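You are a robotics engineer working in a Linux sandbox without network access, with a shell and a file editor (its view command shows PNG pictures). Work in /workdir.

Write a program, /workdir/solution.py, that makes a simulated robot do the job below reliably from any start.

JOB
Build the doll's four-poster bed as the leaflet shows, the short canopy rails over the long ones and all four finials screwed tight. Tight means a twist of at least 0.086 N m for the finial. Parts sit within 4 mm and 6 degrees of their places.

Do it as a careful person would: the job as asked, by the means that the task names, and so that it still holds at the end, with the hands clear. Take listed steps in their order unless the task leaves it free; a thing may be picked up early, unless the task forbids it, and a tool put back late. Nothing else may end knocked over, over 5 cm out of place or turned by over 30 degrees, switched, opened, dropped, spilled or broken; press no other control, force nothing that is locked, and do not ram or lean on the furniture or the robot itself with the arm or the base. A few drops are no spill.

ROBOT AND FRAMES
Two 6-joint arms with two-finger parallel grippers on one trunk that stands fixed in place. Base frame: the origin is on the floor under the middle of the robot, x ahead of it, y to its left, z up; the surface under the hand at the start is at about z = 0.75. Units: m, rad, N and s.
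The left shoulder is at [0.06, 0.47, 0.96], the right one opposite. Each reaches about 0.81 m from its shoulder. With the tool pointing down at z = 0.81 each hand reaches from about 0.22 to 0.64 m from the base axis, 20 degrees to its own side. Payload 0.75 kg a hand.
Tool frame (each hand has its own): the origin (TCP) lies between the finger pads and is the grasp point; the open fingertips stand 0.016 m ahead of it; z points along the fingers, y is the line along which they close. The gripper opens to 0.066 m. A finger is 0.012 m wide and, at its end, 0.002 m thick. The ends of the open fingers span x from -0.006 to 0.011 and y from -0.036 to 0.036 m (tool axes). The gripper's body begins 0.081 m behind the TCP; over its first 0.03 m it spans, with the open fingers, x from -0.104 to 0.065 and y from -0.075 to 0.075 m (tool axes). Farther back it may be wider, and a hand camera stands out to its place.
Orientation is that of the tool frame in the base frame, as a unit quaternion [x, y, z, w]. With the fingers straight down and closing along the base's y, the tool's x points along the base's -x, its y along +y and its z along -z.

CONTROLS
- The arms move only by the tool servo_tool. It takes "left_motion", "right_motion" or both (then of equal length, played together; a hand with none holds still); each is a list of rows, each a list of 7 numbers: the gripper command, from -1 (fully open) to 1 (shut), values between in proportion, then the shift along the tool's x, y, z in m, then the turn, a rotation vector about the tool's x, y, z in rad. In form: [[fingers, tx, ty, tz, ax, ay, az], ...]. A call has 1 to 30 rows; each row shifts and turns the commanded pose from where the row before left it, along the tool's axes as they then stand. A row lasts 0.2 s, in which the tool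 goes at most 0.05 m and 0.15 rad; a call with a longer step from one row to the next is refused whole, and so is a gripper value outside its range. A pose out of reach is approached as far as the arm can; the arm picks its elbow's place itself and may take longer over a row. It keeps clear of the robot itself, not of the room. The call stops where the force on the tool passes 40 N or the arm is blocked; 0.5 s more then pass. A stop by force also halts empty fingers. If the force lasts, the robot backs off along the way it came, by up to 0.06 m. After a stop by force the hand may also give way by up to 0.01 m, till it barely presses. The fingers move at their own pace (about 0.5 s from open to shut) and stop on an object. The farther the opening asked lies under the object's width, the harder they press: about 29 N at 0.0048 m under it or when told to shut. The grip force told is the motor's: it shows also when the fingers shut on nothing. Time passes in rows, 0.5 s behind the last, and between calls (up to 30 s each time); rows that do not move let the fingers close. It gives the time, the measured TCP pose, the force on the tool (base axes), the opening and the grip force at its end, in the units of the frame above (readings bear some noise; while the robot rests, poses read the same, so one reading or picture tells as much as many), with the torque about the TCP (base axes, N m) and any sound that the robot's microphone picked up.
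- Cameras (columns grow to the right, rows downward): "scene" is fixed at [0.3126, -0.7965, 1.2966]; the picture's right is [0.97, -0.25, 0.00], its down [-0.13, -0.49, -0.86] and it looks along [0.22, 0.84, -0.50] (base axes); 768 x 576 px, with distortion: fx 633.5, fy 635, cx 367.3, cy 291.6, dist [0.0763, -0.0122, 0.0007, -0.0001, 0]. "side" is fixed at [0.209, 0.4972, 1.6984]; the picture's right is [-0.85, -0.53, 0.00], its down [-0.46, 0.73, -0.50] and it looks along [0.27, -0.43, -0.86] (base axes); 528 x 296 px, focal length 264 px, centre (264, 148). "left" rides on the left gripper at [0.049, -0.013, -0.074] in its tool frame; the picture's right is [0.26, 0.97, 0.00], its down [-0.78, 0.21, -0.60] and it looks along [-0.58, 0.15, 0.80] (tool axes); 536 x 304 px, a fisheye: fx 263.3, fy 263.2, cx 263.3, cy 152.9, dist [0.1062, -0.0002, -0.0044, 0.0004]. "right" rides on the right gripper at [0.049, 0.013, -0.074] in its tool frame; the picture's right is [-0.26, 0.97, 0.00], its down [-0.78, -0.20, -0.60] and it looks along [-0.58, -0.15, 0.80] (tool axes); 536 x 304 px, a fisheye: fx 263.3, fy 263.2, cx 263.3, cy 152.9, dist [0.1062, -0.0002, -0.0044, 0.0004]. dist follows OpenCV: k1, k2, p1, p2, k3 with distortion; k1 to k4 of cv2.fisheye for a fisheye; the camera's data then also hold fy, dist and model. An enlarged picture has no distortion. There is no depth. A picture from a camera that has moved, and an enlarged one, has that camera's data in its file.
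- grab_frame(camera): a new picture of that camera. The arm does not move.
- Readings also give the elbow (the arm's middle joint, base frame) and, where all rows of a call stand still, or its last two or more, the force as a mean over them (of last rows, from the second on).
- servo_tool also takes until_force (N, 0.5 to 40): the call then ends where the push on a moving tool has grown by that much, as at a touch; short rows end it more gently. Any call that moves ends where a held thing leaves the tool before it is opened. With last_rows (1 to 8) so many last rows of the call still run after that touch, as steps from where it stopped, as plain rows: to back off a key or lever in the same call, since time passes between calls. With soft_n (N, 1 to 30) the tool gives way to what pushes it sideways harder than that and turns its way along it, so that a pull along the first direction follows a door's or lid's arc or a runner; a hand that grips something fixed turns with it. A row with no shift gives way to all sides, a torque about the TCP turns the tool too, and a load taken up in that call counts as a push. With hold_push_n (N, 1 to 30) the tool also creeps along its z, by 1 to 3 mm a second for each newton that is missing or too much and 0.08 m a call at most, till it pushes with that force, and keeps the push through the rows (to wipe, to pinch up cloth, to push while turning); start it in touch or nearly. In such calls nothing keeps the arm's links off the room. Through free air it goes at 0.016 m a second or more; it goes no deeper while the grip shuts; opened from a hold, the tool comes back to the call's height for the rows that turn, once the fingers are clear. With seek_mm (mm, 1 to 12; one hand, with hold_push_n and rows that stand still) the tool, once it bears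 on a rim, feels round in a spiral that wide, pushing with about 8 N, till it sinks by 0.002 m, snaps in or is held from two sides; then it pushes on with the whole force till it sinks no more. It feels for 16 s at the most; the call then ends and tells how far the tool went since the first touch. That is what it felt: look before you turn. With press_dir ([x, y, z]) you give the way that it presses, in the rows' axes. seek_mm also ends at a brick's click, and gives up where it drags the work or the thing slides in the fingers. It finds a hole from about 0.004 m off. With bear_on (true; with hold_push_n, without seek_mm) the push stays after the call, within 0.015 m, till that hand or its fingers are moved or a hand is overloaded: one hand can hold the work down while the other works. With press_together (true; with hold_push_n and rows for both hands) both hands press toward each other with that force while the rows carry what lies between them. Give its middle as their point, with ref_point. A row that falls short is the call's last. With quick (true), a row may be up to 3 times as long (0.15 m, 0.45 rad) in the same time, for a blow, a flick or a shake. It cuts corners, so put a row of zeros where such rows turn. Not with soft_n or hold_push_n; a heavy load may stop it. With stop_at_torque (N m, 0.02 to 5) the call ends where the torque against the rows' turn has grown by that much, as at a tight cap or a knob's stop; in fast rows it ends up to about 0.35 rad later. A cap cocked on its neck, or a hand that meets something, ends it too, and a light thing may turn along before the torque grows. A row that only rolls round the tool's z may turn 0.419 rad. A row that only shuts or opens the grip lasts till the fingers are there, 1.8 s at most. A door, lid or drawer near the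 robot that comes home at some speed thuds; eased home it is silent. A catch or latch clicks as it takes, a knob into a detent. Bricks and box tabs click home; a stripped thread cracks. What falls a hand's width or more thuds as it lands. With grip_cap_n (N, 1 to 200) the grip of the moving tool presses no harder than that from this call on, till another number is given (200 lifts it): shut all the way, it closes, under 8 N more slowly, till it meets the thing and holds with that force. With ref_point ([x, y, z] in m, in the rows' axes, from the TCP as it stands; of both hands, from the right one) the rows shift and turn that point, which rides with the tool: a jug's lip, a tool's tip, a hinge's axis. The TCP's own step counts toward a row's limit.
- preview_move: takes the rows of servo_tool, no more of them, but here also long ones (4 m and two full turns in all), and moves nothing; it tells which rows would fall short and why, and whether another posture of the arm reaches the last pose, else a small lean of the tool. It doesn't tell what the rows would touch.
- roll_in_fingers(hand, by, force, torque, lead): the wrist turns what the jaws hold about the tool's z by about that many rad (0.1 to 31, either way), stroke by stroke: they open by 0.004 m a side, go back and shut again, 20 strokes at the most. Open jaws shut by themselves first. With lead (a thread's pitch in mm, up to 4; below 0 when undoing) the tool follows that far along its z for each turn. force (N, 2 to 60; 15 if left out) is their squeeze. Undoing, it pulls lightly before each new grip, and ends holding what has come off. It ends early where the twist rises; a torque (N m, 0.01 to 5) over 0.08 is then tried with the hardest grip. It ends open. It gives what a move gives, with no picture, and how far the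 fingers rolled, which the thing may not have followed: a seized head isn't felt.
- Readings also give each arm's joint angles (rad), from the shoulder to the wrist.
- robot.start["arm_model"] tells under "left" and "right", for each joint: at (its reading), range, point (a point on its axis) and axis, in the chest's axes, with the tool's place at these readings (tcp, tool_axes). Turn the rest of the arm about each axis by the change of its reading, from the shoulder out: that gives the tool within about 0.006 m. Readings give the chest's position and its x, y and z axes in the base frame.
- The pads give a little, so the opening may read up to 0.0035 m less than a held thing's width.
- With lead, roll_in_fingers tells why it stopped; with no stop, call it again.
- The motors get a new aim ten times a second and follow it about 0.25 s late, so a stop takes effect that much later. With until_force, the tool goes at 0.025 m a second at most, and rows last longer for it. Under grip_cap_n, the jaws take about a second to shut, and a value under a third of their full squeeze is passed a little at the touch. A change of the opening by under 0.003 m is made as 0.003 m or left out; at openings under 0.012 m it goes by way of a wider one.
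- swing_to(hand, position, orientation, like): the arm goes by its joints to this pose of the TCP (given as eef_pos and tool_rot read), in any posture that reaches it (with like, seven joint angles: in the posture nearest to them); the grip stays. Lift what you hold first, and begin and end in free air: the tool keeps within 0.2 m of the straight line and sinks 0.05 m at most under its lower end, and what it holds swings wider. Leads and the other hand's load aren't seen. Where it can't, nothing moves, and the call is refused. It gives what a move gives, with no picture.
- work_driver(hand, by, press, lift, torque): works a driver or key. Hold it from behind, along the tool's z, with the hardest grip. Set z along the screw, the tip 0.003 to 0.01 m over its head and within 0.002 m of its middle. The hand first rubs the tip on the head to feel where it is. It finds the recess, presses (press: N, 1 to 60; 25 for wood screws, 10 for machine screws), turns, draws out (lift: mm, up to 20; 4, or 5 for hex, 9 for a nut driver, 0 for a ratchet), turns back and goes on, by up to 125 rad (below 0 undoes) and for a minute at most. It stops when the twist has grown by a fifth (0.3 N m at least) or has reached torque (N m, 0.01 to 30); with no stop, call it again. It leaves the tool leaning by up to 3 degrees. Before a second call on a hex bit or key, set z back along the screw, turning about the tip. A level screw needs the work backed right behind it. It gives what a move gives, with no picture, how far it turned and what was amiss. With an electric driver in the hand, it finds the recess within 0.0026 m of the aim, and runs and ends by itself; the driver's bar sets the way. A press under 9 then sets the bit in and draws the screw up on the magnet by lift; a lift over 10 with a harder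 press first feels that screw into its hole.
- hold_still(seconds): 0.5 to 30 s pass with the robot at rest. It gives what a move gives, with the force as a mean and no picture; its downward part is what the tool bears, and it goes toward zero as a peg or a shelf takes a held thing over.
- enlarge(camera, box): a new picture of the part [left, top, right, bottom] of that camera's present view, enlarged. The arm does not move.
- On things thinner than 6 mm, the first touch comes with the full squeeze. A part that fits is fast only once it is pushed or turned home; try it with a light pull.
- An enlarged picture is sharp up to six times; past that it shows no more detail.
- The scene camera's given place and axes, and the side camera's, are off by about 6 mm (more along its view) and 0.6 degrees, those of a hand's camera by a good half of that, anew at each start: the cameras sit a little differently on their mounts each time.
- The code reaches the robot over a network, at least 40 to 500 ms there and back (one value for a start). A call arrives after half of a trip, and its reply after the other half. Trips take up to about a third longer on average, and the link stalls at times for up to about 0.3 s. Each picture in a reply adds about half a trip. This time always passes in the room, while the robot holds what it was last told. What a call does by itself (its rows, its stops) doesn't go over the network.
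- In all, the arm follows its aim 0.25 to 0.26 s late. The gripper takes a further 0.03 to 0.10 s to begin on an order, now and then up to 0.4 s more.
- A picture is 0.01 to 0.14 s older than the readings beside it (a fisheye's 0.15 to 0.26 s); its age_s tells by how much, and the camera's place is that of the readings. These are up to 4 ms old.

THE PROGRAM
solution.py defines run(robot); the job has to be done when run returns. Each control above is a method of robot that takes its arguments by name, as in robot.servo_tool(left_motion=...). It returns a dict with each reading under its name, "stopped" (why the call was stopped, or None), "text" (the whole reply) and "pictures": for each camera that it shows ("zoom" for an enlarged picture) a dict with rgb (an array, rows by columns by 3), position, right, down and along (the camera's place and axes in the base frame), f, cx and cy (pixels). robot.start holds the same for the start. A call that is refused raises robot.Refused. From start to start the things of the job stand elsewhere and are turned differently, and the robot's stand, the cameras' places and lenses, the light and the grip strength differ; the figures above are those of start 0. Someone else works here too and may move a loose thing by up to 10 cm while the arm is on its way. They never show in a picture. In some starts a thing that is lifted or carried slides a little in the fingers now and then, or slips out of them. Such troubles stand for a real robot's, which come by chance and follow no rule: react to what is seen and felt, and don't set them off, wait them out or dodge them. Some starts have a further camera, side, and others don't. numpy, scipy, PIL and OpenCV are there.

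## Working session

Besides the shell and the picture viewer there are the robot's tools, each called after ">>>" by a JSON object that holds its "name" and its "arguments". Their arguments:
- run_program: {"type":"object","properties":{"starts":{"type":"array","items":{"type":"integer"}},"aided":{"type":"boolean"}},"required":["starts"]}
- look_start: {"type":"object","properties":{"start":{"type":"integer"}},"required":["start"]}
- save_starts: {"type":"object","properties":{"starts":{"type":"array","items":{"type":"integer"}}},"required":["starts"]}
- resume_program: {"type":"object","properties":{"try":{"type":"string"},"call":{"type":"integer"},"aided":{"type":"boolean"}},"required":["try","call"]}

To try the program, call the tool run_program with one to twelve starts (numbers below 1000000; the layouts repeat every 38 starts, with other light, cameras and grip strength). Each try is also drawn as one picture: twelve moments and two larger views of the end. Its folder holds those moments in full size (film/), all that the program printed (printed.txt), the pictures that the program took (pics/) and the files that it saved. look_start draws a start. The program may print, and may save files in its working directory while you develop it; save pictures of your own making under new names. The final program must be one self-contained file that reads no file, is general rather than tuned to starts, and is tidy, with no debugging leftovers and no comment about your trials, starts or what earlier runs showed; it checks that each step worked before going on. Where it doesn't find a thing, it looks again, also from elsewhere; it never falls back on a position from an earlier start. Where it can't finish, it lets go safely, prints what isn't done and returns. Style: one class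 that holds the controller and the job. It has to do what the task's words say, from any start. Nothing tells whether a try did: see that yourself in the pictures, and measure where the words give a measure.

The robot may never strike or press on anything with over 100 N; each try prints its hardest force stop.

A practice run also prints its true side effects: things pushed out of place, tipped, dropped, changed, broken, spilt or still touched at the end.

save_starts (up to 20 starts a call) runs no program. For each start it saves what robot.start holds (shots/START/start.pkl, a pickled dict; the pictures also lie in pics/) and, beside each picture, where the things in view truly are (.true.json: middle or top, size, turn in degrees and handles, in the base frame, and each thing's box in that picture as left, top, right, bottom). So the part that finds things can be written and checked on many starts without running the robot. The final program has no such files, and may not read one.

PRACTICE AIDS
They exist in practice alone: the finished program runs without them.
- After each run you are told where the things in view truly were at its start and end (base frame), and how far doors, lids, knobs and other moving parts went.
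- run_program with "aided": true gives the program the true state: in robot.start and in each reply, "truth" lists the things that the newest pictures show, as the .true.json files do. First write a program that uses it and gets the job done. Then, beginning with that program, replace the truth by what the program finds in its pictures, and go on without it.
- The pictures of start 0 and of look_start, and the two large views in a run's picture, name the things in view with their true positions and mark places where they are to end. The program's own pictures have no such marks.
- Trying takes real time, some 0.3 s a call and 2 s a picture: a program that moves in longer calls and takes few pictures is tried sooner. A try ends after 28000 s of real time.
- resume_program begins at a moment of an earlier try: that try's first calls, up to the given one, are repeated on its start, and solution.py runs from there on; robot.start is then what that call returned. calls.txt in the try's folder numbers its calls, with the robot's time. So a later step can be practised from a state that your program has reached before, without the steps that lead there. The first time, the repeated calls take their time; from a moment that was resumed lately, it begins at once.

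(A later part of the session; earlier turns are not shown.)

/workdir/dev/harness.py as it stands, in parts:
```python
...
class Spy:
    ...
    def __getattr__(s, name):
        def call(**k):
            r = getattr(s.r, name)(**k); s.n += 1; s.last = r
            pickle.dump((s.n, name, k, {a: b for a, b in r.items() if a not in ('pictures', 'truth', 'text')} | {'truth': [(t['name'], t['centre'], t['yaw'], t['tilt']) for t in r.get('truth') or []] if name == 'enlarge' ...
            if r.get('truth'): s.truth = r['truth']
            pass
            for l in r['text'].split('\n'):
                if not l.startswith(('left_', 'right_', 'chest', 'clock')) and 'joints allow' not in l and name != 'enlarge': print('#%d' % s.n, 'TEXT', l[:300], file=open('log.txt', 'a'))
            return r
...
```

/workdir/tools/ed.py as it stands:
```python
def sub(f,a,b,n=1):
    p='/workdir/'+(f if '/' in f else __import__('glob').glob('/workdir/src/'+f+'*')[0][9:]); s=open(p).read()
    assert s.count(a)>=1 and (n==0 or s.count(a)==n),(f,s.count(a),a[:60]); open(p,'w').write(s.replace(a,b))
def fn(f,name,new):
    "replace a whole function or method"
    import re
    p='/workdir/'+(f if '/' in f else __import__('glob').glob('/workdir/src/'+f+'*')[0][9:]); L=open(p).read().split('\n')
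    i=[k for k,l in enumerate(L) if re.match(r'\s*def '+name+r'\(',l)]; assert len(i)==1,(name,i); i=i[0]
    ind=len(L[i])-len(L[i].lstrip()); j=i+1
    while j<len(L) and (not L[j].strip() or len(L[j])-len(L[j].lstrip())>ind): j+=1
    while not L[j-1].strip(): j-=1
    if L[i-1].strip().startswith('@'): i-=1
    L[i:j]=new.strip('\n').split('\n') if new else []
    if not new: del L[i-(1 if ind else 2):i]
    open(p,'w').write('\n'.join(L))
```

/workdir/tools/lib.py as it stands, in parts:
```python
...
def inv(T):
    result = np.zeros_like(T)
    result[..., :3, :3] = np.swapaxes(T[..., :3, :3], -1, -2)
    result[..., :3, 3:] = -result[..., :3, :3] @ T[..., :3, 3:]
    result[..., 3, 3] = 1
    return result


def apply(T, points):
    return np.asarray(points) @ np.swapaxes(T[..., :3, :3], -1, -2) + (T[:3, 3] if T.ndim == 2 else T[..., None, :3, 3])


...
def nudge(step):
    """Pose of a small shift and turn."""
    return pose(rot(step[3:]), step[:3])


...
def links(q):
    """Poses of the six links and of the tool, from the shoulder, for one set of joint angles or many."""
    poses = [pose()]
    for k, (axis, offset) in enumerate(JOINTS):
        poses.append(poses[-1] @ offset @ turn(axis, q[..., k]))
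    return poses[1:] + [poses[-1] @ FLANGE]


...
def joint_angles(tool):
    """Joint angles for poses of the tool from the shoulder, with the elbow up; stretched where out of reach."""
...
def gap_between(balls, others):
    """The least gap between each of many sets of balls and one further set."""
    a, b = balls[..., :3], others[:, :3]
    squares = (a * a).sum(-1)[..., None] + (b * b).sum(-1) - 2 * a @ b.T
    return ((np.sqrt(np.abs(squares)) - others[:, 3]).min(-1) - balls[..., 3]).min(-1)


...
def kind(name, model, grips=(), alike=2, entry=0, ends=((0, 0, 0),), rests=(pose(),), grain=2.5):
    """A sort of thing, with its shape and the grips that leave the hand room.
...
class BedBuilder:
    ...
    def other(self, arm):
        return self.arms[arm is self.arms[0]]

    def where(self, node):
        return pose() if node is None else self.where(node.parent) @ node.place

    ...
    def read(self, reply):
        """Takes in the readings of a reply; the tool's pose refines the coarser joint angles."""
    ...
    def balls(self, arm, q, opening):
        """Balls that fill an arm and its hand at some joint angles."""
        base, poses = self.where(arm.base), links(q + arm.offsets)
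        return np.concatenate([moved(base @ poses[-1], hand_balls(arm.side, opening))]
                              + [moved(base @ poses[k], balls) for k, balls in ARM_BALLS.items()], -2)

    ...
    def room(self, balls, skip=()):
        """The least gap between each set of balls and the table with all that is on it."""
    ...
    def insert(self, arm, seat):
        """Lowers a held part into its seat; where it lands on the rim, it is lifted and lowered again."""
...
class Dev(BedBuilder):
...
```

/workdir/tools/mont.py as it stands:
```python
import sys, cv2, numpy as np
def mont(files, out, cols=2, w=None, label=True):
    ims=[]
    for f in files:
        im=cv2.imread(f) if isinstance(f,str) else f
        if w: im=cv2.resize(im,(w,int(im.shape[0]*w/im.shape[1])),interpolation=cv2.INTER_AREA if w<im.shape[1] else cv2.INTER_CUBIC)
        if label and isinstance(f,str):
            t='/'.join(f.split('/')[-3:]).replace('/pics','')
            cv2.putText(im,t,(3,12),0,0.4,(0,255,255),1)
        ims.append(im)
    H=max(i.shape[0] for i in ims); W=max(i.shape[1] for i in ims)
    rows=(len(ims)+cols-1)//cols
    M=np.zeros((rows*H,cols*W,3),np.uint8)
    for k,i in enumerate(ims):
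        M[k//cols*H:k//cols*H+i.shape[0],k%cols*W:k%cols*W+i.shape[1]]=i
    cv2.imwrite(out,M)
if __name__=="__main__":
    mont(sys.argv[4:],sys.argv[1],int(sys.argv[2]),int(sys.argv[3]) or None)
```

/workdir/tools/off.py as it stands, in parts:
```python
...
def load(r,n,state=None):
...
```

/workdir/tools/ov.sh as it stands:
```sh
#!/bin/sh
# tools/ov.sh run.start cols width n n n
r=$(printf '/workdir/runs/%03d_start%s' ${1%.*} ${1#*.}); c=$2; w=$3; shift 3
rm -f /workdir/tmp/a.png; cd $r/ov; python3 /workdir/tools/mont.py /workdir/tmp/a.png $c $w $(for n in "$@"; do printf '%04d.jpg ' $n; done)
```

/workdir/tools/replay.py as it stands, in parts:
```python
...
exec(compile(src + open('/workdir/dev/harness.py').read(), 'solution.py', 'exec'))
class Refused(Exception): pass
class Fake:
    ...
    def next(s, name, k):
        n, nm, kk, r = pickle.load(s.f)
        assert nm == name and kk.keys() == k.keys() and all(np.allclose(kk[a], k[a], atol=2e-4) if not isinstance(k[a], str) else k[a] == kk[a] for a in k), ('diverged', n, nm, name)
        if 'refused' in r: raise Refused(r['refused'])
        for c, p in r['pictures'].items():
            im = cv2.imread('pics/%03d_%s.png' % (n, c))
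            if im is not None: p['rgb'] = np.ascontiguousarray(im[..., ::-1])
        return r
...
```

```bash
cd /workdir; awk 'NR%12==1' tmp/mem.log; pkill -f "seq 1 200"; (time python3 tools/replay.py 36.59) > tmp/r59.txt 2>&1 & cd /workdir; (time python3 tools/replay.py 36.96) > tmp/r96.txt 2>&1; wait; cat tmp/r59.txt tmp/r96.txt
```

```text
02:37:32 386 3598 0.84
02:49:33 1703 2281 2.67
03:01:33 1759 2224 3.07
03:13:34 1791 2193 0.40
03:25:34 1665 2319 0.37
03:37:34 1618 2366 0.43
03:49:34 1404 2580 0.41
04:01:34 551 3432 0.28
04:13:35 432 3552 0.13
[ WARN:0@4.610] global loadsave.cpp:275 findDecoder imread_('pics/004_zoom.png'): can't open/read file: check file path/integrity
Traceback (most recent call last):
  File "/workdir/tools/replay.py", line 22, in <module>
    try: dv.build()
         ~~~~~~~~^^
  File "solution.py", line 2077, in build
    shaken = not self.attempt(words, method, *arguments)
                 ~~~~~~~~~~~~^^^^^^^^^^^^^^^^^^^^^^^^^^^
  File "solution.py", line 2216, in attempt
  File "solution.py", line 2093, in attempt
    method(*arguments)
    ~~~~~~^^^^^^^^^^^^
  File "solution.py", line 2212, in call
  File "solution.py", line 1462, in survey
    if not any(self.locate(arm, self.frame, np.array([0.52, 0]), (0.15, 0.22)) for arm in self.arms):
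           ~~~^^^^^^^^^^^^^^^^^^^^^^^^^^^^^^^^^^^^^^^^^^^^^^^^^^^^^^^^^^^^^^^^^^^^^^^^^^^^^^^^^^^^^^
  File "solution.py", line 1462, in <genexpr>
    if not any(self.locate(arm, self.frame, np.array([0.52, 0]), (0.15, 0.22)) for arm in self.arms):
               ~~~~~~~~~~~^^^^^^^^^^^^^^^^^^^^^^^^^^^^^^^^^^^^^^^^^^^^^^^^^^^^
  File "solution.py", line 1366, in locate
    view, fits = self.look_from(arm, self.area(base, middle, radius), (0.36, 0.48), (50, 75), postures), []
                 ~~~~~~~~~~~~~~^^^^^^^^^^^^^^^^^^^^^^^^^^^^^^^^^^^^^^^^^^^^^^^^^^^^^^^^^^^^^^^^^^^^^^^^
  File "solution.py", line 1305, in look_from
    return self.photograph(arm, points)
           ~~~~~~~~~~~~~~~^^^^^^^^^^^^^
  File "solution.py", line 842, in photograph
    return self.develop(arm, self.robot.enlarge(camera=arm.name, box=box)['pictures']['zoom'])
           ~~~~~~~~~~~~^^^^^^^^^^^^^^^^^^^^^^^^^^^^^^^^^^^^^^^^^^^^^^^^^^^^^^^^^^^^^^^^^^^^^^^
  File "solution.py", line 2141, in develop
KeyError: 'rgb'

real	0m5.120s
user	0m4.712s
sys	0m0.136s
[ WARN:0@4.313] global loadsave.cpp:275 findDecoder imread_('pics/004_zoom.png'): can't open/read file: check file path/integrity
Traceback (most recent call last):
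  File "/workdir/tools/replay.py", line 22, in <module>
    try: dv.build()
         ~~~~~~~~^^
  File "solution.py", line 2077, in build
    shaken = not self.attempt(words, method, *arguments)
                 ~~~~~~~~~~~~^^^^^^^^^^^^^^^^^^^^^^^^^^^
  File "solution.py", line 2216, in attempt
  File "solution.py", line 2093, in attempt
    method(*arguments)
    ~~~~~~^^^^^^^^^^^^
  File "solution.py", line 2212, in call
  File "solution.py", line 1462, in survey
    if not any(self.locate(arm, self.frame, np.array([0.52, 0]), (0.15, 0.22)) for arm in self.arms):
           ~~~^^^^^^^^^^^^^^^^^^^^^^^^^^^^^^^^^^^^^^^^^^^^^^^^^^^^^^^^^^^^^^^^^^^^^^^^^^^^^^^^^^^^^^
  File "solution.py", line 1462, in <genexpr>
    if not any(self.locate(arm, self.frame, np.array([0.52, 0]), (0.15, 0.22)) for arm in self.arms):
               ~~~~~~~~~~~^^^^^^^^^^^^^^^^^^^^^^^^^^^^^^^^^^^^^^^^^^^^^^^^^^^^
  File "solution.py", line 1366, in locate
    view, fits = self.look_from(arm, self.area(base, middle, radius), (0.36, 0.48), (50, 75), postures), []
                 ~~~~~~~~~~~~~~^^^^^^^^^^^^^^^^^^^^^^^^^^^^^^^^^^^^^^^^^^^^^^^^^^^^^^^^^^^^^^^^^^^^^^^^
  File "solution.py", line 1305, in look_from
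    return self.photograph(arm, points)
           ~~~~~~~~~~~~~~~^^^^^^^^^^^^^
  File "solution.py", line 842, in photograph
    return self.develop(arm, self.robot.enlarge(camera=arm.name, box=box)['pictures']['zoom'])
           ~~~~~~~~~~~~^^^^^^^^^^^^^^^^^^^^^^^^^^^^^^^^^^^^^^^^^^^^^^^^^^^^^^^^^^^^^^^^^^^^^^^
  File "solution.py", line 2141, in develop
KeyError: 'rgb'

real	0m4.823s
user	0m4.345s
sys	0m0.213s
```

View /workdir/runs/036_start59/film.png

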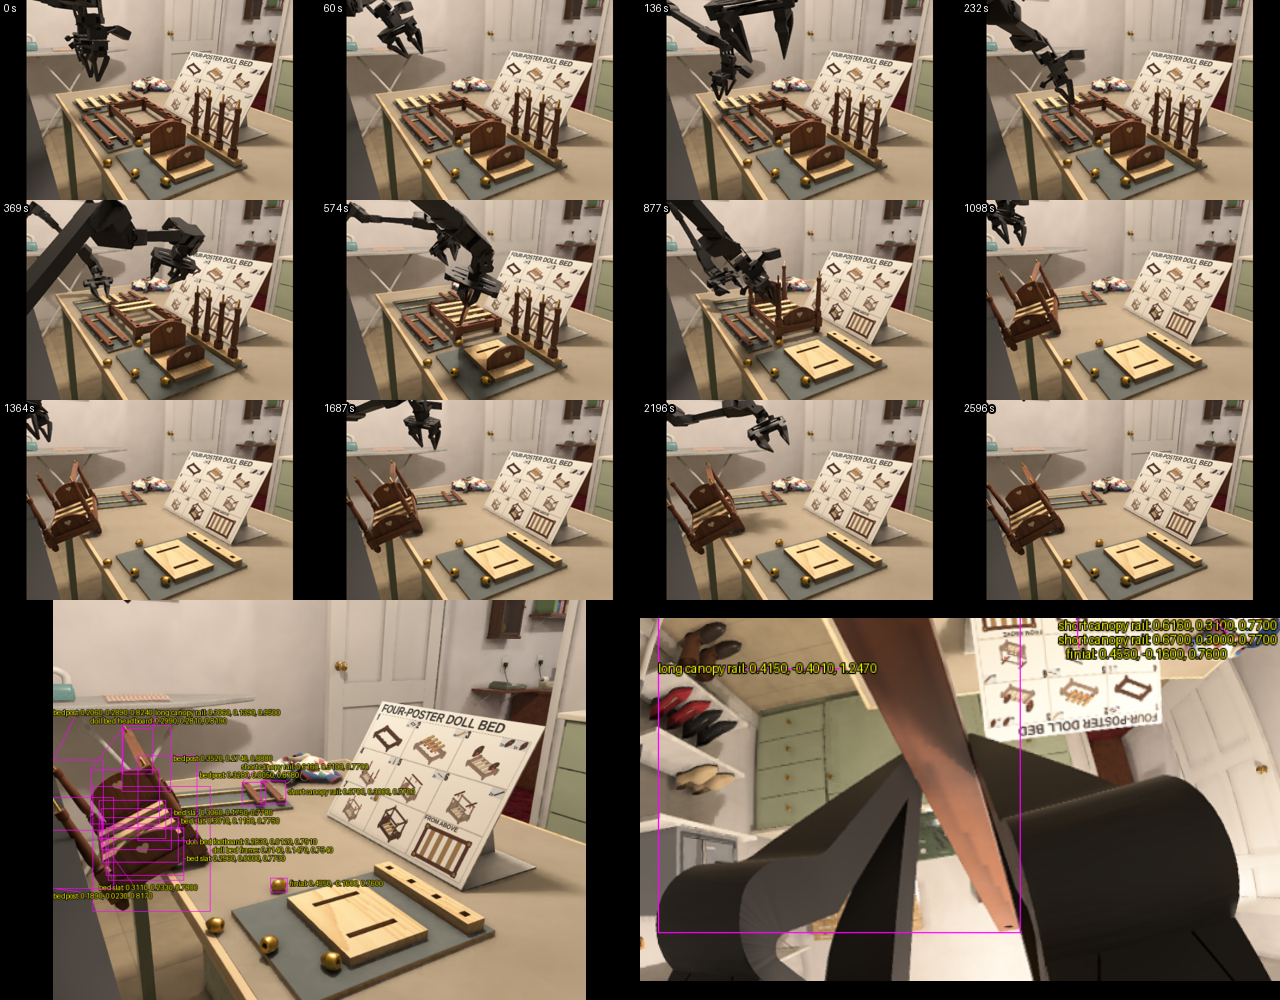

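```bash
cd /workdir && ls runs/036_start59/pics | head -24 | tr '\n' ' '; head -12 runs/036_start59/calls.txt; python3 - <<'E'
import pickle
f=open('/workdir/runs/036_start59/rec.pkl','rb')
for i in range(12):
    n,nm,k,r=pickle.load(f); print(n,nm,list(r['pictures']), r['text'][-200:].replace('\n','|') if nm=='enlarge' else '')
E
```

```text
000_left.json 000_left.png 000_right.json 000_right.png 000_scene.json 000_scene.png 000_side.json 000_side.png 005_zoom.json 005_zoom.png 009_zoom.json 009_zoom.png 012_zoom.json 012_zoom.png 016_zoom.json 016_zoom.png 019_zoom.json 019_zoom.png 025_zoom.json 025_zoom.png 029_zoom.json 029_zoom.png 032_zoom.json 032_zoom.png 1 3.1 s servo_tool
2 6.5 s servo_tool
3 9.4 s servo_tool
4 9.5 s enlarge
5 18.4 s servo_tool
6 21.8 s servo_tool
7 21.9 s enlarge
8 25.5 s servo_tool
9 25.5 s enlarge
10 32.6 s servo_tool
11 34.5 s servo_tool
12 34.6 s enlarge
0 start ['scene', 'right', 'left', 'side'] 
1 servo_tool [] 
2 servo_tool [] 
3 servo_tool [] 
4 enlarge ['zoom'] 0.94 times; it has an f, cx and cy of its own
5 servo_tool [] 
6 servo_tool [] 
7 enlarge ['zoom'] 1.75 times; it has an f, cx and cy of its own
8 servo_tool [] 
9 enlarge ['zoom'] 1.94 times; it has an f, cx and cy of its own
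10 servo_tool [] 
11 servo_tool [] 
```

```bash
cd /workdir && python3 - <<'E'
import sys; sys.path.insert(0,'tools')
from ed import *
sub('tools/replay.py',"im = cv2.imread('pics/%03d_%s.png' % (n, c))","im = cv2.imread('pics/' + (ZOOMS.pop(0) if c == 'zoom' else '000_%s.png' % c))")
sub('tools/replay.py',"class Refused(","ZOOMS = sorted((f for f in os.listdir('pics') if f.endswith('zoom.png')), key=lambda f: int(f.split('_')[0]))\nclass Refused(")
E
(time python3 tools/replay.py 36.59) > tmp/r59.txt 2>&1 & cd /workdir; (time python3 tools/replay.py 36.96) > tmp/r96.txt 2>&1; wait; tail -n 12 tmp/r59.txt tmp/r96.txt
```

```text
Still running in the background as job /tmp/bash_jobs.1000/6643df723767 (pid 10079).
```

```bash
cd /workdir && tail -n 5 tmp/r59.txt tmp/r96.txt; grep -vE "trk |see |REJ|LOST|refit" runs/036_start59/log.txt | sed -n '/STEP 9/,/STEP re/p' | cut -c1-220 | head -70
```

```text
==> tmp/r59.txt <==

==> tmp/r96.txt <==
Setback while trying to fit a finial: no finial is to be seen

real	7m28.413s
user	7m1.681s
sys	0m3.588s
#534 === STEP 9 task11 fit a post cpu 215 04:23:17
#534 pick right 22 (0,0,72 t35 w19)
#539 clasp right opening 18.0 of 19.4
#548 lower 12 [-0.4  0.7 23. ] -> [-1.1  0.9 17. ] sd [1.5 1.1 1. ] aside [0.]
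#553 lower 12 [ 0.6  0.5 23.2] -> [-0.5  0.  13. ] sd [1.5 1.1 1. ] aside [ 0.3 -0.3 -0. ]
#556 lower -3 [-0.5  0.  13. ] -> [-0.5 -0.4  0.4] sd [2.2 1.6 1.2] aside [0.]
#561 DONE [-0.4 -0.3  0.1 -6.9  2.  -1.7]
#561 === STEP 10 task12 fit a long rail cpu 225 04:23:27
#561 pick right 13 (35,0,18 t0 w18)
#569 clasp right opening 16.7 of 18.0
#571 over left (-38,-10,4 t90 w8) [520.1 -65.2 992.1]
#578 clasp left opening 6.8 of 8.0
#602 lower 19 [-1.4  0.3 30.1 -1.   0.4 30.1] -> [ 0.4 -0.7 18.1 -0.2  0.7 18.8] sd [3.9 5.6 4.8] aside [0.]
#605 lower -3 [ 0.4 -0.7 18.1 -0.2  0.7 18.8] -> [ 1.   0.7  0.1 -0.6  0.5 -0.2] sd [4.9 5.2 5.3] aside [0.]
#610 DONE [-1.1 -0.4  0.3  2.3  8.5 -6.7]
#610 === STEP 11 task13 fit a long rail cpu 236 04:23:40
#610 pick right 12 (42,0,16 t30 w18)
#617 clasp right opening 16.7 of 18.0
#621 MISHAP RuntimeError('the left arm finds no clear way') install/install/insert/line_up/watch/travel
#621 === STEP re task14 recover cpu 243 04:23:48
```

```bash
cd /workdir && sed -n '/#605 lower/,/STEP re/p' runs/036_start59/log.txt | cut -c1-200; python3 - <<'E'
import pickle, numpy as np
np.set_printoptions(precision=3,suppress=True,linewidth=200)
f=open('/workdir/runs/036_start59/rec.pkl','rb')
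while True:
    n,nm,k,r=pickle.load(f)
    if n>630: break
    if n>=604:
        if nm=='servo_tool':
            a='left' if 'left_motion' in k else 'right'
            print(n,a,len(k[a+'_motion']),r['clock'],'pos',r[a+'_eef_pos'],'F',r[a+'_contact_force'],'open',r[a+'_opening'], r['stopped'], [l for l in r['text'].split('\n') if 'sound' in l or 'heard' in l])
        else: print(n,nm,k['camera'],[(t['name'][:8],t['centre'],t['yaw'],t['tilt']) for t in r.get('truth',[]) if 'frame' in t['name'] or 'long' in t['name']])
E
```

```text
#605 lower -3 [ 0.4 -0.7 18.1 -0.2  0.7 18.8] -> [ 1.   0.7  0.1 -0.6  0.5 -0.2] sd [4.9 5.2 5.3] aside [0.]
#610    trk post 25 q0.93 r610:89/0.93 h2 [-0.4  0.2 -0.  -2.5 -4.4 -0.1] 0.75 0.93
#610    trk long rail 13 q0.95 l609:22/0.97 r610:217/0.95 h1 [-0.1 -0.7  0.4 -3.4  7.6 -0.9]
#610 DONE [-1.1 -0.4  0.3  2.3  8.5 -6.7]
#610 === STEP 11 task13 fit a long rail cpu 236 04:23:40
#610 pick right 12 (42,0,16 t30 w18)
#612    trk long rail 12 q0.88 r612:262/0.88 h1 [-0.4  0.1  0.1 -0.7  2.   0. ]
#617 clasp right opening 16.7 of 18.0
#619    trk long rail 12 q0.90 r619:106/0.90 h1 [  0.1   0.3   0.2   9.9 -10.   -5.7]
#621    trk long rail 12 q0.99 r621:31/0.99 h1 [ 0.  -0.  -0.2  0.3 -3.4  0.4]
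#621 MISHAP RuntimeError('the left arm finds no clear way') install/install/insert/line_up/watch/travel
#621 === STEP re task14 recover cpu 243 04:23:48
604 enlarge right [('doll bed', [0.55, 0.001, 0.78], -90.0, 0), ('long can', [0.358, -0.002, 0.77], -88.0, 0), ('long can', [0.63, 0.001, 0.962], -91.0, 0)]
605 enlarge left [('doll bed', [0.55, 0.001, 0.78], -90.0, 0), ('long can', [0.358, -0.002, 0.77], -88.0, 0), ('long can', [0.63, 0.001, 0.962], -91.0, 0)]
606 left 1 947.5 pos [0.6152, 0.0392, 0.9563] F [8.3, -7.7, 0.9] open 0.0068 None []
607 left 2 948.7 pos [0.6151, 0.0391, 0.9549] F [4.1, -5.6, -0.2] open 0.0208 None []
608 left 5 950.3 pos [0.5709, 0.052, 0.9519] F [12.4, -11.6, -6.7] open 0.0208 None []
609 enlarge left [('doll bed', [0.55, 0.001, 0.78], -90.0, 0), ('long can', [0.358, -0.002, 0.77], -88.0, 0), ('long can', [0.63, 0.001, 0.962], -91.0, 0)]
610 enlarge right [('doll bed', [0.55, 0.001, 0.78], -90.0, 0), ('long can', [0.358, -0.002, 0.77], -88.0, 0), ('long can', [0.63, 0.001, 0.962], -91.0, 0)]
611 right 26 956.9 pos [0.3604, -0.064, 0.8245] F [-7.7, -7.6, 3.8] open 0.0657 None []
612 enlarge right [('doll bed', [0.55, 0.001, 0.78], -90.0, 0), ('long can', [0.358, -0.002, 0.77], -88.0, 0), ('long can', [0.63, 0.001, 0.962], -91.0, 0)]
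613 right 2 958.2 pos [0.3609, -0.0559, 0.8112] F [-7.2, -7.8, 3.6] open 0.0298 None []
614 right 5 959.8 pos [0.3625, -0.0393, 0.7852] F [-2.9, -4.1, 3.9] open 0.0298 None []
615 right 2 960.7 pos [0.3614, -0.0394, 0.784] F [1.4, 2.2, 3.5] open 0.0298 None []
616 right 2 961.7 pos [0.36, -0.0409, 0.7831] F [8.5, 9.2, -6.8] open 0.0298 None []
617 right 2 962.9 pos [0.36, -0.0412, 0.7831] F [8.4, 9.8, -1.3] open 0.0167 None []
618 right 9 965.3 pos [0.3596, -0.042, 0.829] F [0.0, 0.5, -8.6] open 0.0167 None []
619 enlarge right [('doll bed', [0.55, 0.001, 0.78], -90.0, 0), ('long can', [0.357, -0.004, 0.815], -88.0, 0), ('long can', [0.63, 0.001, 0.962], -91.0, 0)]
620 right 22 971.6 pos [0.4664, -0.0373, 1.0148] F [-18.2, -14.8, -5.3] open 0.017 None []
621 enlarge right [('doll bed', [0.55, 0.001, 0.78], -90.0, 0), ('long can', [0.465, 0.0, 1.001], -88.0, 1), ('long can', [0.63, 0.001, 0.962], -91.0, 0)]
622 left 9 981.3 pos [0.5393, 0.0779, 0.9501] F [16.1, -8.2, -7.6] open 0.0208 None []
623 left 30 988.9 pos [0.3624, 0.3917, 1.0238] F [1.7, -1.3, -4.7] open 0.0208 None ['heard: thud, thud']
624 left 8 991.1 pos [0.3647, 0.4071, 1.2401] F [1.6, -1.4, -4.6] open 0.0208 None []
625 right 2 992.0 pos [0.467, -0.038, 1.0138] F [-15.3, -11.0, -4.9] open 0.017 None []
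626 right 16 996.3 pos [0.3666, -0.4101, 1.2388] F [6.9, 1.7, 7.3] open 0.017 None []
627 enlarge right [('doll bed', [0.323, 0.14, 0.764], -108.0, 17), ('long can', [0.415, -0.402, 1.249], -169.0, 27), ('long can', [0.336, 0.13, 0.959], -108.0, 20)]
628 left 9 999.0 pos [0.361, 0.1906, 1.1299] F [0.1, 0.7, 5.8] open 0.0657 None []
629 enlarge left [('doll bed', [0.323, 0.14, 0.764], -108.0, 17), ('long can', [0.415, -0.402, 1.249], -169.0, 27), ('long can', [0.335, 0.129, 0.959], -108.0, 20)]
630 left 27 1006.3 pos [0.5705, 0.2289, 1.086] F [-19.6, 2.5, -6.2] open 0.0657 None []
```

```bash
cd /workdir && cat tmp/t5.py; cat > tmp/a1.py <<'E'
import sys; sys.path.insert(0,'/workdir/tools')
from lib import *
d=Dev(None,'runs/036_start59/st/task14.pkl')
L,R=d.arms
def tell(arm,q):
    b=d.balls(arm,q,arm.opening); o=d.other(arm)
    out=[('arm',gap_between(b,d.balls(o,o.q,o.opening)))]
    for t in d.things:
        g=d.room(b,[x for x in d.things+d.keep_outs if x is not t])
        if g<0.02: out.append((t.kind.name+str(t.number),g))
    return ' '.join('%s %.0f'%(a,g*1e3) for a,g in out)
print(tell(L,L.q))
f=open('runs/036_start59/rec.pkl','rb')
while True:
    n,nm,k,r=pickle.load(f)
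    if n==622: d.read(r); print(tell(L,L.q)); T=links(L.q)[-1]
    if n==623:
        for row in k['left_motion']:
            T=T@nudge(np.array(row[1:])); q=joint_angles(T); print((T[:3,3]+L.shoulder)*1e3,tell(L,q))
        break
E
python3 tmp/a1.py; grep -vE "trk |see |REJ|LOST|refit" runs/036_start96/log.txt | sed -n '/STEP 4/,/STEP 6/p' | cut -c1-220 | head -70
```

```text
import sys; sys.path.insert(0,'/workdir/tools')
from dry import *
def st(r,task):
    d=Dry.__new__(Dry); d.__dict__.update(Un(open(rundir(r)+'/st/%s.pkl'%task,'rb')).load()); d.robot=Fake(None); d.out=[]; d.__dict__.setdefault('shunned',[]); return d
if __name__=='__main__':
  d=st('28.49','task39'); part=d.nodes[28]; sort,seat=STEPS[17]
  w=d.wanted_grips(part,seat@sort.alike)
  for a in w: print(sorted({desc(sort,k).split(' ',1)[1]+'%.0f'%a.costs[k] for k in np.flatnonzero(np.isfinite(a.costs))}))
  places=d.free_places(part,MM); print(len(places)); k=np.flatnonzero(FINIAL.grips[:,1,1]>.99); print([desc(sort,i) for i in k])
  for arm,t in zip(d.arms,w):
    c=d.grip_costs(arm,part,places[:,None]@t.grips[k],t.widths[k],.0015)
    for s in (0,1): m=(places[:,2,2]>.9)==s; print(arm.name,s,c[m].min(0),np.isfinite(c[m]).sum(0))
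  for i in range(6):
    p=d.plan(part,seat@sort.alike,0); print(p.cost,p.arm.name,getattr(p,'place',np.eye(4))[:3,2:].T*100)
    if not p.arm.load:
        c=d.grip_costs(p.arm,part,d.where(part)@sort.grips,sort.widths); print([(desc(sort,i),c[i].round()) for i in np.argsort(c)[:14]])
        d.pick(p.arm,part,p.given)
    else: d.set_down(p.arm,p.place)
arm 20 long rail12 -14 post24 8
arm 32 long rail12 -14 post24 -17
[530.6  91.8 950.6] arm 41 long rail12 -14 post24 -6
[515.6  99.2 952. ] arm 53 long rail12 -10 post24 -8
[500.6 107.4 953.6] arm 66 long rail12 -1 post24 -10
[485.6 116.5 955.4] arm 81 long rail12 -1 post24 -9
[470.8 126.3 957.4] arm 96 long rail12 -1 post24 -11
[456.2 136.8 959.6] arm 112 long rail12 4 post24 -7
[441.8 148.1 962.1] arm 128 long rail12 6 post24 1
[436.5 161.3 963.4] arm 135 long rail12 6 post24 14
[441.2 177.7 963.3] arm 132 long rail12 6
[443.6 192.3 962.9] arm 132 long rail12 13
[445.2 206.8 962.2] arm 134
[446.1 221.1 961.3] arm 137
[445.6 249.3 958.8] arm 145
[442.3 276.5 955.6] arm 158
[436.3 302.3 951.6] arm 174
[427.8 326.5 946.9] arm 193
[416.9 348.7 941.9] arm 212
[403.9 368.8 936.4] arm 232
[389.1 386.4 930.7] arm 252
[372.9 401.5 925. ] arm 272
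[355.4 413.8 919.3] arm 278
[337.  423.4 913.8] arm 282
[318.  430.2 908.6] arm 286
[298.9 434.1 904. ] arm 291
[314.2 422.  918. ] arm 277
[325.6 414.6 934. ] arm 271
[337.2 408.2 952.7] arm 271
[348.5 402.9 974.2] arm 277
[359.2 399.  998.6] arm 288
[ 368.7  396.4 1025.6] arm 289
#242 === STEP 4 task06 fit a headboard cpu 106 04:21:31
#242 pick right 20 (0,-22,84 t15 w8)
#247 clasp right opening 7.1 of 8.0
#249 over left (0,22,84 t60 w8) [434.8  30.1 920.9]
#252 MISHAP RuntimeError('the headboard has slid in the fingers') install/install/fetch/hand_over/hand_over
#252 === STEP re task07 recover cpu 108 04:21:34
#252 === STEP dr task08 draw a hand back cpu 108 04:21:34
#273 LOSE finial 29 [ 344.5 -439.6  757.5]
#273 === STEP fi29 task09 find a finial cpu 114 04:21:40
#275 notfound finial 29 [ 344.5 -439.5   13. ] up [  0.   0. 100.]
#277 notfound finial 29 [ 344.5 -439.5   13. ] up [  0.   0. 100.]
#305 === STEP 4 task10 fit a headboard cpu 115 04:21:43
#305 over left (0,22,84 t90 w8) [544.1 -18.2 894.7]
#312 clasp left opening 7.0 of 8.0
#318 TEXT stops so far: 1, the hardest at 40 N
#318 TEXT stopped in row 2 (right hand): the force on the tool passed its limit at 40 N (the readings are from after the stop) (hand on the other arm); the commanded pose is now the measured one
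#318 MISHAP RuntimeError('the right arm fell short: stopped in row 2 (right hand): the force on the tool passed its limit at 40 N (the readings are from after the stop) (hand on the other arm); the commanded pose is now 
#318 === STEP re task11 recover cpu 117 04:21:45
#318 === STEP dr task12 draw a hand back cpu 117 04:21:45
#319 TEXT stops so far: 1, the hardest at 40 N
#320 TEXT stops so far: 1, the hardest at 40 N
#321 TEXT stops so far: 1, the hardest at 40 N
#322 TEXT stops so far: 1, the hardest at 40 N
#324 TEXT stops so far: 1, the hardest at 40 N
#326 TEXT stops so far: 1, the hardest at 40 N
#328 TEXT stops so far: 1, the hardest at 40 N
#330 TEXT stops so far: 1, the hardest at 40 N
#332 TEXT stops so far: 1, the hardest at 40 N
#334 TEXT stops so far: 1, the hardest at 40 N
#336 TEXT stops so far: 1, the hardest at 40 N
#338 TEXT stops so far: 1, the hardest at 40 N
#339 === STEP 4 task13 fit a headboard cpu 123 04:21:51
#340 TEXT stops so far: 1, the hardest at 40 N
#341 TEXT stops so far: 1, the hardest at 40 N
#342 TEXT stops so far: 1, the hardest at 40 N
#345 TEXT stops so far: 1, the hardest at 40 N
#348 TEXT stops so far: 1, the hardest at 40 N
#349 TEXT stops so far: 1, the hardest at 40 N
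#351 lower 8 [ 7.9 -3.5 22.5  7.  -3.5 21.7] -> [ 9.6 -1.  15.4  7.2 -1.  14. ] sd [1.3 4.1 1.6] aside [0.]
#352 TEXT stops so far: 1, the hardest at 40 N
#353 TEXT stops so far: 1, the hardest at 40 N
#354 TEXT stops so far: 1, the hardest at 40 N
#356 lower 8 [ 2.8 -1.6 19.7  2.3 -1.6 19.8] -> [ 3.3 -0.5 14.6  2.8 -0.5 13.8] sd [1.1 3.5 1.2] aside [-0.9  0.3 -0.  -0.9  0.3 -0. ]
#357 TEXT stops so far: 1, the hardest at 40 N
#358 TEXT stops so far: 1, the hardest at 40 N
#359 TEXT stops so far: 1, the hardest at 40 N
#361 lower 8 [ 0.5 -0.8 19.4  0.1 -0.8 19.4] -> [ 0.5  1.4 14.4  0.5  1.4 13.8] sd [1.  3.1 1. ] aside [-1.7  0.4 -0.  -1.6  0.4 -0. ]
#362 TEXT stops so far: 1, the hardest at 40 N
#363 TEXT stops so far: 1, the hardest at 40 N
#364 TEXT stops so far: 1, the hardest at 40 N
#366 lower 8 [-1.1  0.6 19.7 -1.   0.6 19.3] -> [-1.6  1.3 14.5 -1.3  1.3 13.8] sd [1. 3. 1.] aside [-1.6 -0.1 -0.  -1.5 -0.1 -0. ]
#367 TEXT stops so far: 1, the hardest at 40 N
#368 TEXT stops so far: 1, the hardest at 40 N
#369 TEXT stops so far: 1, the hardest at 40 N
#371 lower 8 [-0.9 -0.3 20.4 -0.8 -0.3 20.3] -> [-4.5 -0.7 12.7 -2.8 -0.7 13.1] sd [1.7 5.3 1.8] aside [-0.8 -0.4 -0.  -0.9 -0.5 -0. ]
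#372 TEXT stops so far: 1, the hardest at 40 N
#375 TEXT stops so far: 1, the hardest at 40 N
#378 TEXT stops so far: 1, the hardest at 40 N
#381 TEXT stops so far: 1, the hardest at 40 N
#382 TEXT stops so far: 1, the hardest at 40 N
#384 lower 8 [ 0.6 -0.6 18.3  0.4 -0.6 18.6] -> [ 0.8 -0.5 12.6  0.6 -0.5 12.2] sd [1.1 1.7 1.7] aside [ 0.2 -0.2 -0.   0.1 -0.2 -0. ]
#385 TEXT stops so far: 1, the hardest at 40 N
#386 TEXT stops so far: 1, the hardest at 40 N
#387 TEXT stops so far: 1, the hardest at 40 N
#389 lower 8 [ 0.6 -0.3 18.9  0.2 -0.3 19.1] -> [ 0.2  0.6 12.4  0.2  0.6 11.8] sd [1.1 1.9 2. ] aside [-0.1  0.  -0.  -0.1 -0.  -0. ]
#390 TEXT stops so far: 1, the hardest at 40 N
#391 TEXT stops so far: 1, the hardest at 40 N
#392 TEXT stops so far: 1, the hardest at 40 N
#394 lower 8 [ 0.  -0.5 18.7  0.2 -0.5 18.9] -> [-0.5  0.1  8.7 -0.3  0.1  8.5] sd [1.3 2.1 2.1] aside [-0.1 -0.2 -0.  -0.2 -0.2 -0. ]
#395 TEXT stops so far: 1, the hardest at 40 N
```

```bash
cd /workdir && sed -i "s/if not l.startswith(('left_', 'right_', 'chest', 'clock'))/if not l.startswith(('left_', 'right_', 'chest', 'clock', 'stops so far'))/" dev/harness.py; cat > tools/calls.py <<'E'
"""tools/calls.py 36.96 first last [name filters]"""
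import pickle, sys, numpy as np
run,start=sys.argv[1].split('.'); a0,a1=int(sys.argv[2]),int(sys.argv[3]); names=sys.argv[4:]
f=open('/workdir/runs/%03d_start%s/rec.pkl'%(int(run),start),'rb')
while True:
    try: n,nm,k,r=pickle.load(f)
    except EOFError: break
    if n>a1: break
    if n>=a0:
        if nm=='servo_tool':
            a='left' if 'left_motion' in k else 'right'
            print(n,a[0],len(k[a+'_motion']),r['clock'],(np.array(r[a+'_eef_pos'])*1e3).round().astype(int),'F',r[a+'_contact_force'],'o%.1f'%(r[a+'_opening']*1e3),'q',np.delete(r[a+'_joint angles'],2).round(2), (r['stopped'] or '')[:80], *[l[:200] for l in r['text'].split('\n') if 'heard' in l or 'reach' in l])
        else: print(n,nm,k.get('camera'),*[(t['name'][-9:],(np.array(t['centre'])*1e3).round().astype(int).tolist(),t['yaw'],t['tilt']) for t in r.get('truth',[]) if any(x in t['name'] for x in names)])
E
python3 tools/calls.py 36.96 246 256 headboard; python3 tools/calls.py 36.96 304 323 headboard; sed -n '/#247 clasp/,/#273/p;/#305 === /,/#318 MISH/p' runs/036_start96/log.txt | grep -v "stops so" | grep -E "headb|finial|STEP" | cut -c1-200; tools/ov.sh 36.96 4 480 249 252 308 316 317
```

```text
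246 r 5 448.2 [ 430 -306  844] F [2.2, 2.4, 5.0] o19.9 q [ 0.48  0.24  2.06 -0.22  0.58  0.62] 
247 r 2 449.4 [ 430 -306  844] F [-0.7, 0.4, 4.8] o7.1 q [ 0.48  0.24  2.06 -0.22  0.58  0.62] 
248 r 7 451.4 [ 429 -307  877] F [-1.6, 0.5, -8.5] o7.1 q [ 0.48  0.17  2.03 -0.19  0.69  0.59] 
249 enlarge right ('headboard', [449, -310, 845], -90.0, 0)
250 r 20 457.2 [408 -27 980] F [-7.7, -7.0, -0.8] o7.1 q [ 0.8   0.3   1.65  0.66  0.49 -1.26] 
251 l 10 459.9 [ 413   43 1034] F [-4.5, 14.9, -2.3] o65.0 q [0.82 0.35 1.26 0.21 1.03 2.26] 
252 enlarge left ('headboard', [396, 8, 980], 8.0, 71)
253 l 9 462.8 [ 401   62 1071] F [-1.4, -0.9, -6.6] o65.8 q [0.8  0.27 1.26 0.21 1.13 2.26] 
254 l 19 467.2 [ 364  408 1239] F [4.4, -3.4, 1.5] o65.8 q [ 0.2  -0.5   1.6   0.01  1.31 -0.01] 
255 r 2 468.3 [406 -25 980] F [-5.1, -3.8, 0.0] o7.3 q [ 0.81  0.31  1.65  0.67  0.48 -1.28] 
256 r 19 473.1 [ 364 -408 1238] F [0.3, 1.3, -9.0] o7.3 q [ 0.2  -0.5   1.6   0.    1.31  0.  ] 
304 l 17 540.9 [ 578  367 1009] F [-22.3, 8.9, -7.4] o65.8 q [ 0.35  0.69  0.75 -0.42  1.75  1.9 ] 
305 enlarge left ('headboard', [398, -404, 1235], -79.0, 65)
306 r 23 546.8 [531 -61 960] F [-13.0, -12.9, -2.5] o7.3 q [ 0.76  0.56  1.23 -0.21  0.71 -1.63] 
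307 l 30 553.6 [447 -22 965] F [-8.0, 10.3, 3.6] o65.8 q [ 1.    0.64  1.74 -2.74  0.95  2.35] 
308 l 1 554.4 [447 -23 965] F [-7.5, 9.7, 3.8] o65.8 q [ 1.    0.64  1.74 -2.75  0.95  2.35] 
309 enlarge left ('headboard', [526, -43, 934], 57.0, 35)
310 l 3 556.0 [465 -40 970] F [-7.1, 11.6, 3.5] o20.4 q [ 1.03  0.67  1.59 -2.5   0.8   2.12] 
311 l 5 557.6 [490 -56 970] F [-8.6, 12.9, 3.1] o20.4 q [ 1.    0.74  1.44 -2.49  0.72  2.09] 
312 l 2 558.9 [492 -56 970] F [-9.2, 12.7, 4.5] o7.0 q [ 1.    0.74  1.43 -2.48  0.72  2.08] 
313 r 1 559.7 [531 -61 960] F [-10.7, -11.6, -4.2] o7.3 q [ 0.76  0.56  1.23 -0.21  0.71 -1.63] 
314 r 2 560.9 [532 -61 960] F [-10.4, -10.8, -3.5] o21.3 q [ 0.76  0.56  1.23 -0.21  0.71 -1.63] 
315 r 5 562.5 [515 -80 978] F [24.0, 17.1, -8.9] o21.3 q [ 0.76  0.48  1.3  -0.23  0.76 -1.62] 
316 enlarge right ('headboard', [517, -54, 935], 56.0, 35)
317 enlarge left ('headboard', [517, -54, 935], 56.0, 35)
318 r 2 564.4 [504 -93 976] F [-9.8, -10.4, -4.7] o21.3 q [ 0.76  0.44  1.35 -0.24  0.79 -1.6 ] stopped in row 2 (right hand): the force on the tool passed its limit at 40 N (t
319 r 9 566.9 [ 484 -101 1016] F [13.0, 11.2, 0.9] o21.3 q [ 0.78  0.34  1.37 -0.23  0.86 -1.61] 
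320 r 23 572.1 [ 365 -410 1239] F [7.2, 3.4, 9.8] o21.3 q [ 0.18 -0.5   1.61  0.02  1.29 -0.01] 
321 l 2 573.1 [476 -70 972] F [-0.3, -2.0, -1.3] o6.9 q [ 1.03  0.74  1.43 -2.49  0.72  2.07] 
322 l 25 579.5 [ 358  400 1245] F [1.6, -2.2, -7.3] o6.9 q [ 0.23 -0.52  1.6  -0.    1.3   0.  ] 
323 enlarge left ('headboard', [348, 403, 1204], 73.0, 53)
#249    trk headboard 20 q0.93 r249:96/0.93 h1 [-0.2  0.3  0.6 10.5  4.2  2.5]
#252    LOST headboard 20 q0.18 l252:280/0.18 h3 [0. 0. 0. 0. 0. 0.] 0.18 0.18 0.18
#252 MISHAP RuntimeError('the headboard has slid in the fingers') install/install/fetch/hand_over/hand_over
#252 === STEP re task07 recover cpu 108 04:21:34
#252 === STEP dr task08 draw a hand back cpu 108 04:21:34
#257    trk headboard 20 q0.78 r257:44/0.78 h3 [ -0.3  15.6  28.5 416.8  -0.2 -21.7] 0.78 0.61 0.66
#269    trk finial 26 q0.81 l269:100/0.81 h1 [ 0.5 -0.9  0.1  2.9 -1.  -0.9]
#271    trk finial 27 q0.83 l271:86/0.83 h2 [ 1.3  2.5  1.6 -6.4  9.2 -0.3] 0.38 0.83
#305 === STEP 4 task10 fit a headboard cpu 115 04:21:43
#309    trk headboard 20 q0.84 l309:96/0.84 h3 [ -0.2  -5.3  -0.6 127.8  -9.4  15.6] 0.19 0.19 0.84
#317    trk headboard 20 q0.86 r316:149/0.87 l317:51/0.83 h4 [ -0.5  -2.8  -2.7 115.2  17.3   9. ] 0.72 0.71 0.73 0.86[ WARN:0@0.055] global loadsave.cpp:275 findDecoder imread_('0308.jpg'): can't open/read file: check file path/integrity
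Traceback (most recent call last):
  File "/workdir/tools/mont.py", line 18, in <module>
    mont(sys.argv[4:],sys.argv[1],int(sys.argv[2]),int(sys.argv[3]) or None)
    ~~~~^^^^^^^^^^^^^^^^^^^^^^^^^^^^^^^^^^^^^^^^^^^^^^^^^^^^^^^^^^^^^^^^^^^^
  File "/workdir/tools/mont.py", line 6, in mont
    if w: im=cv2.resize(im,(w,int(im.shape[0]*w/im.shape[1])),interpolation=cv2.INTER_AREA if w<im.shape[1] else cv2.INTER_CUBIC)
                                  ^^^^^^^^
AttributeError: 'NoneType' object has no attribute 'shape'
```

View /workdir/tmp/a.png

```text
The path /workdir/tmp/a.png does not exist. Please provide a valid path.
```

```bash
cd /workdir && cat > tmp/a2.py <<'E'
import sys; sys.path.insert(0,'/workdir/tools')
from lib import *
d=Dev(None,'runs/036_start96/st/v0309.pkl')
L,R=d.arms
def tell():
    a,b=d.balls(R,R.q,R.opening),d.balls(L,L.q,L.opening)
    g=cdist(a[:,:3],b[:,:3])-a[:,3:]-b[:,3]; i,j=np.unravel_index(g.argmin(),g.shape)
    return '%.0f'%(g.min()*1e3), 'R', apply(inv(d.where(R.tool)),a[i,:3])*1e3,a[i,3]*1e3,'L',apply(inv(d.where(L.tool)),b[j,:3])*1e3,b[j,3]*1e3
f=open('runs/036_start96/rec.pkl','rb')
while True:
    n,nm,k,r=pickle.load(f)
    if n>=308: d.read(r); print(n,*tell())
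    if n==319: break
E
python3 tmp/a2.py; tools/ov.sh 36.96 4 480 249 252 257 305 309 316 317 323
```

```text
308 44 R [ -99.   10. -110.] 16.0 L [-24.  -42.9 -50. ] 10.5Traceback (most recent call last):
  File "/workdir/tmp/a2.py", line 12, in <module>
    if n>=308: d.read(r); print(n,*tell())
               ~~~~~~^^^
  File "/workdir/tools/lib.py", line 814, in read
    q = np.delete(reply[f'{arm.name}_joint angles'], 2) * arm.signs
                  ~~~~~^^^^^^^^^^^^^^^^^^^^^^^^^^^^
KeyError: 'left_joint angles'
```

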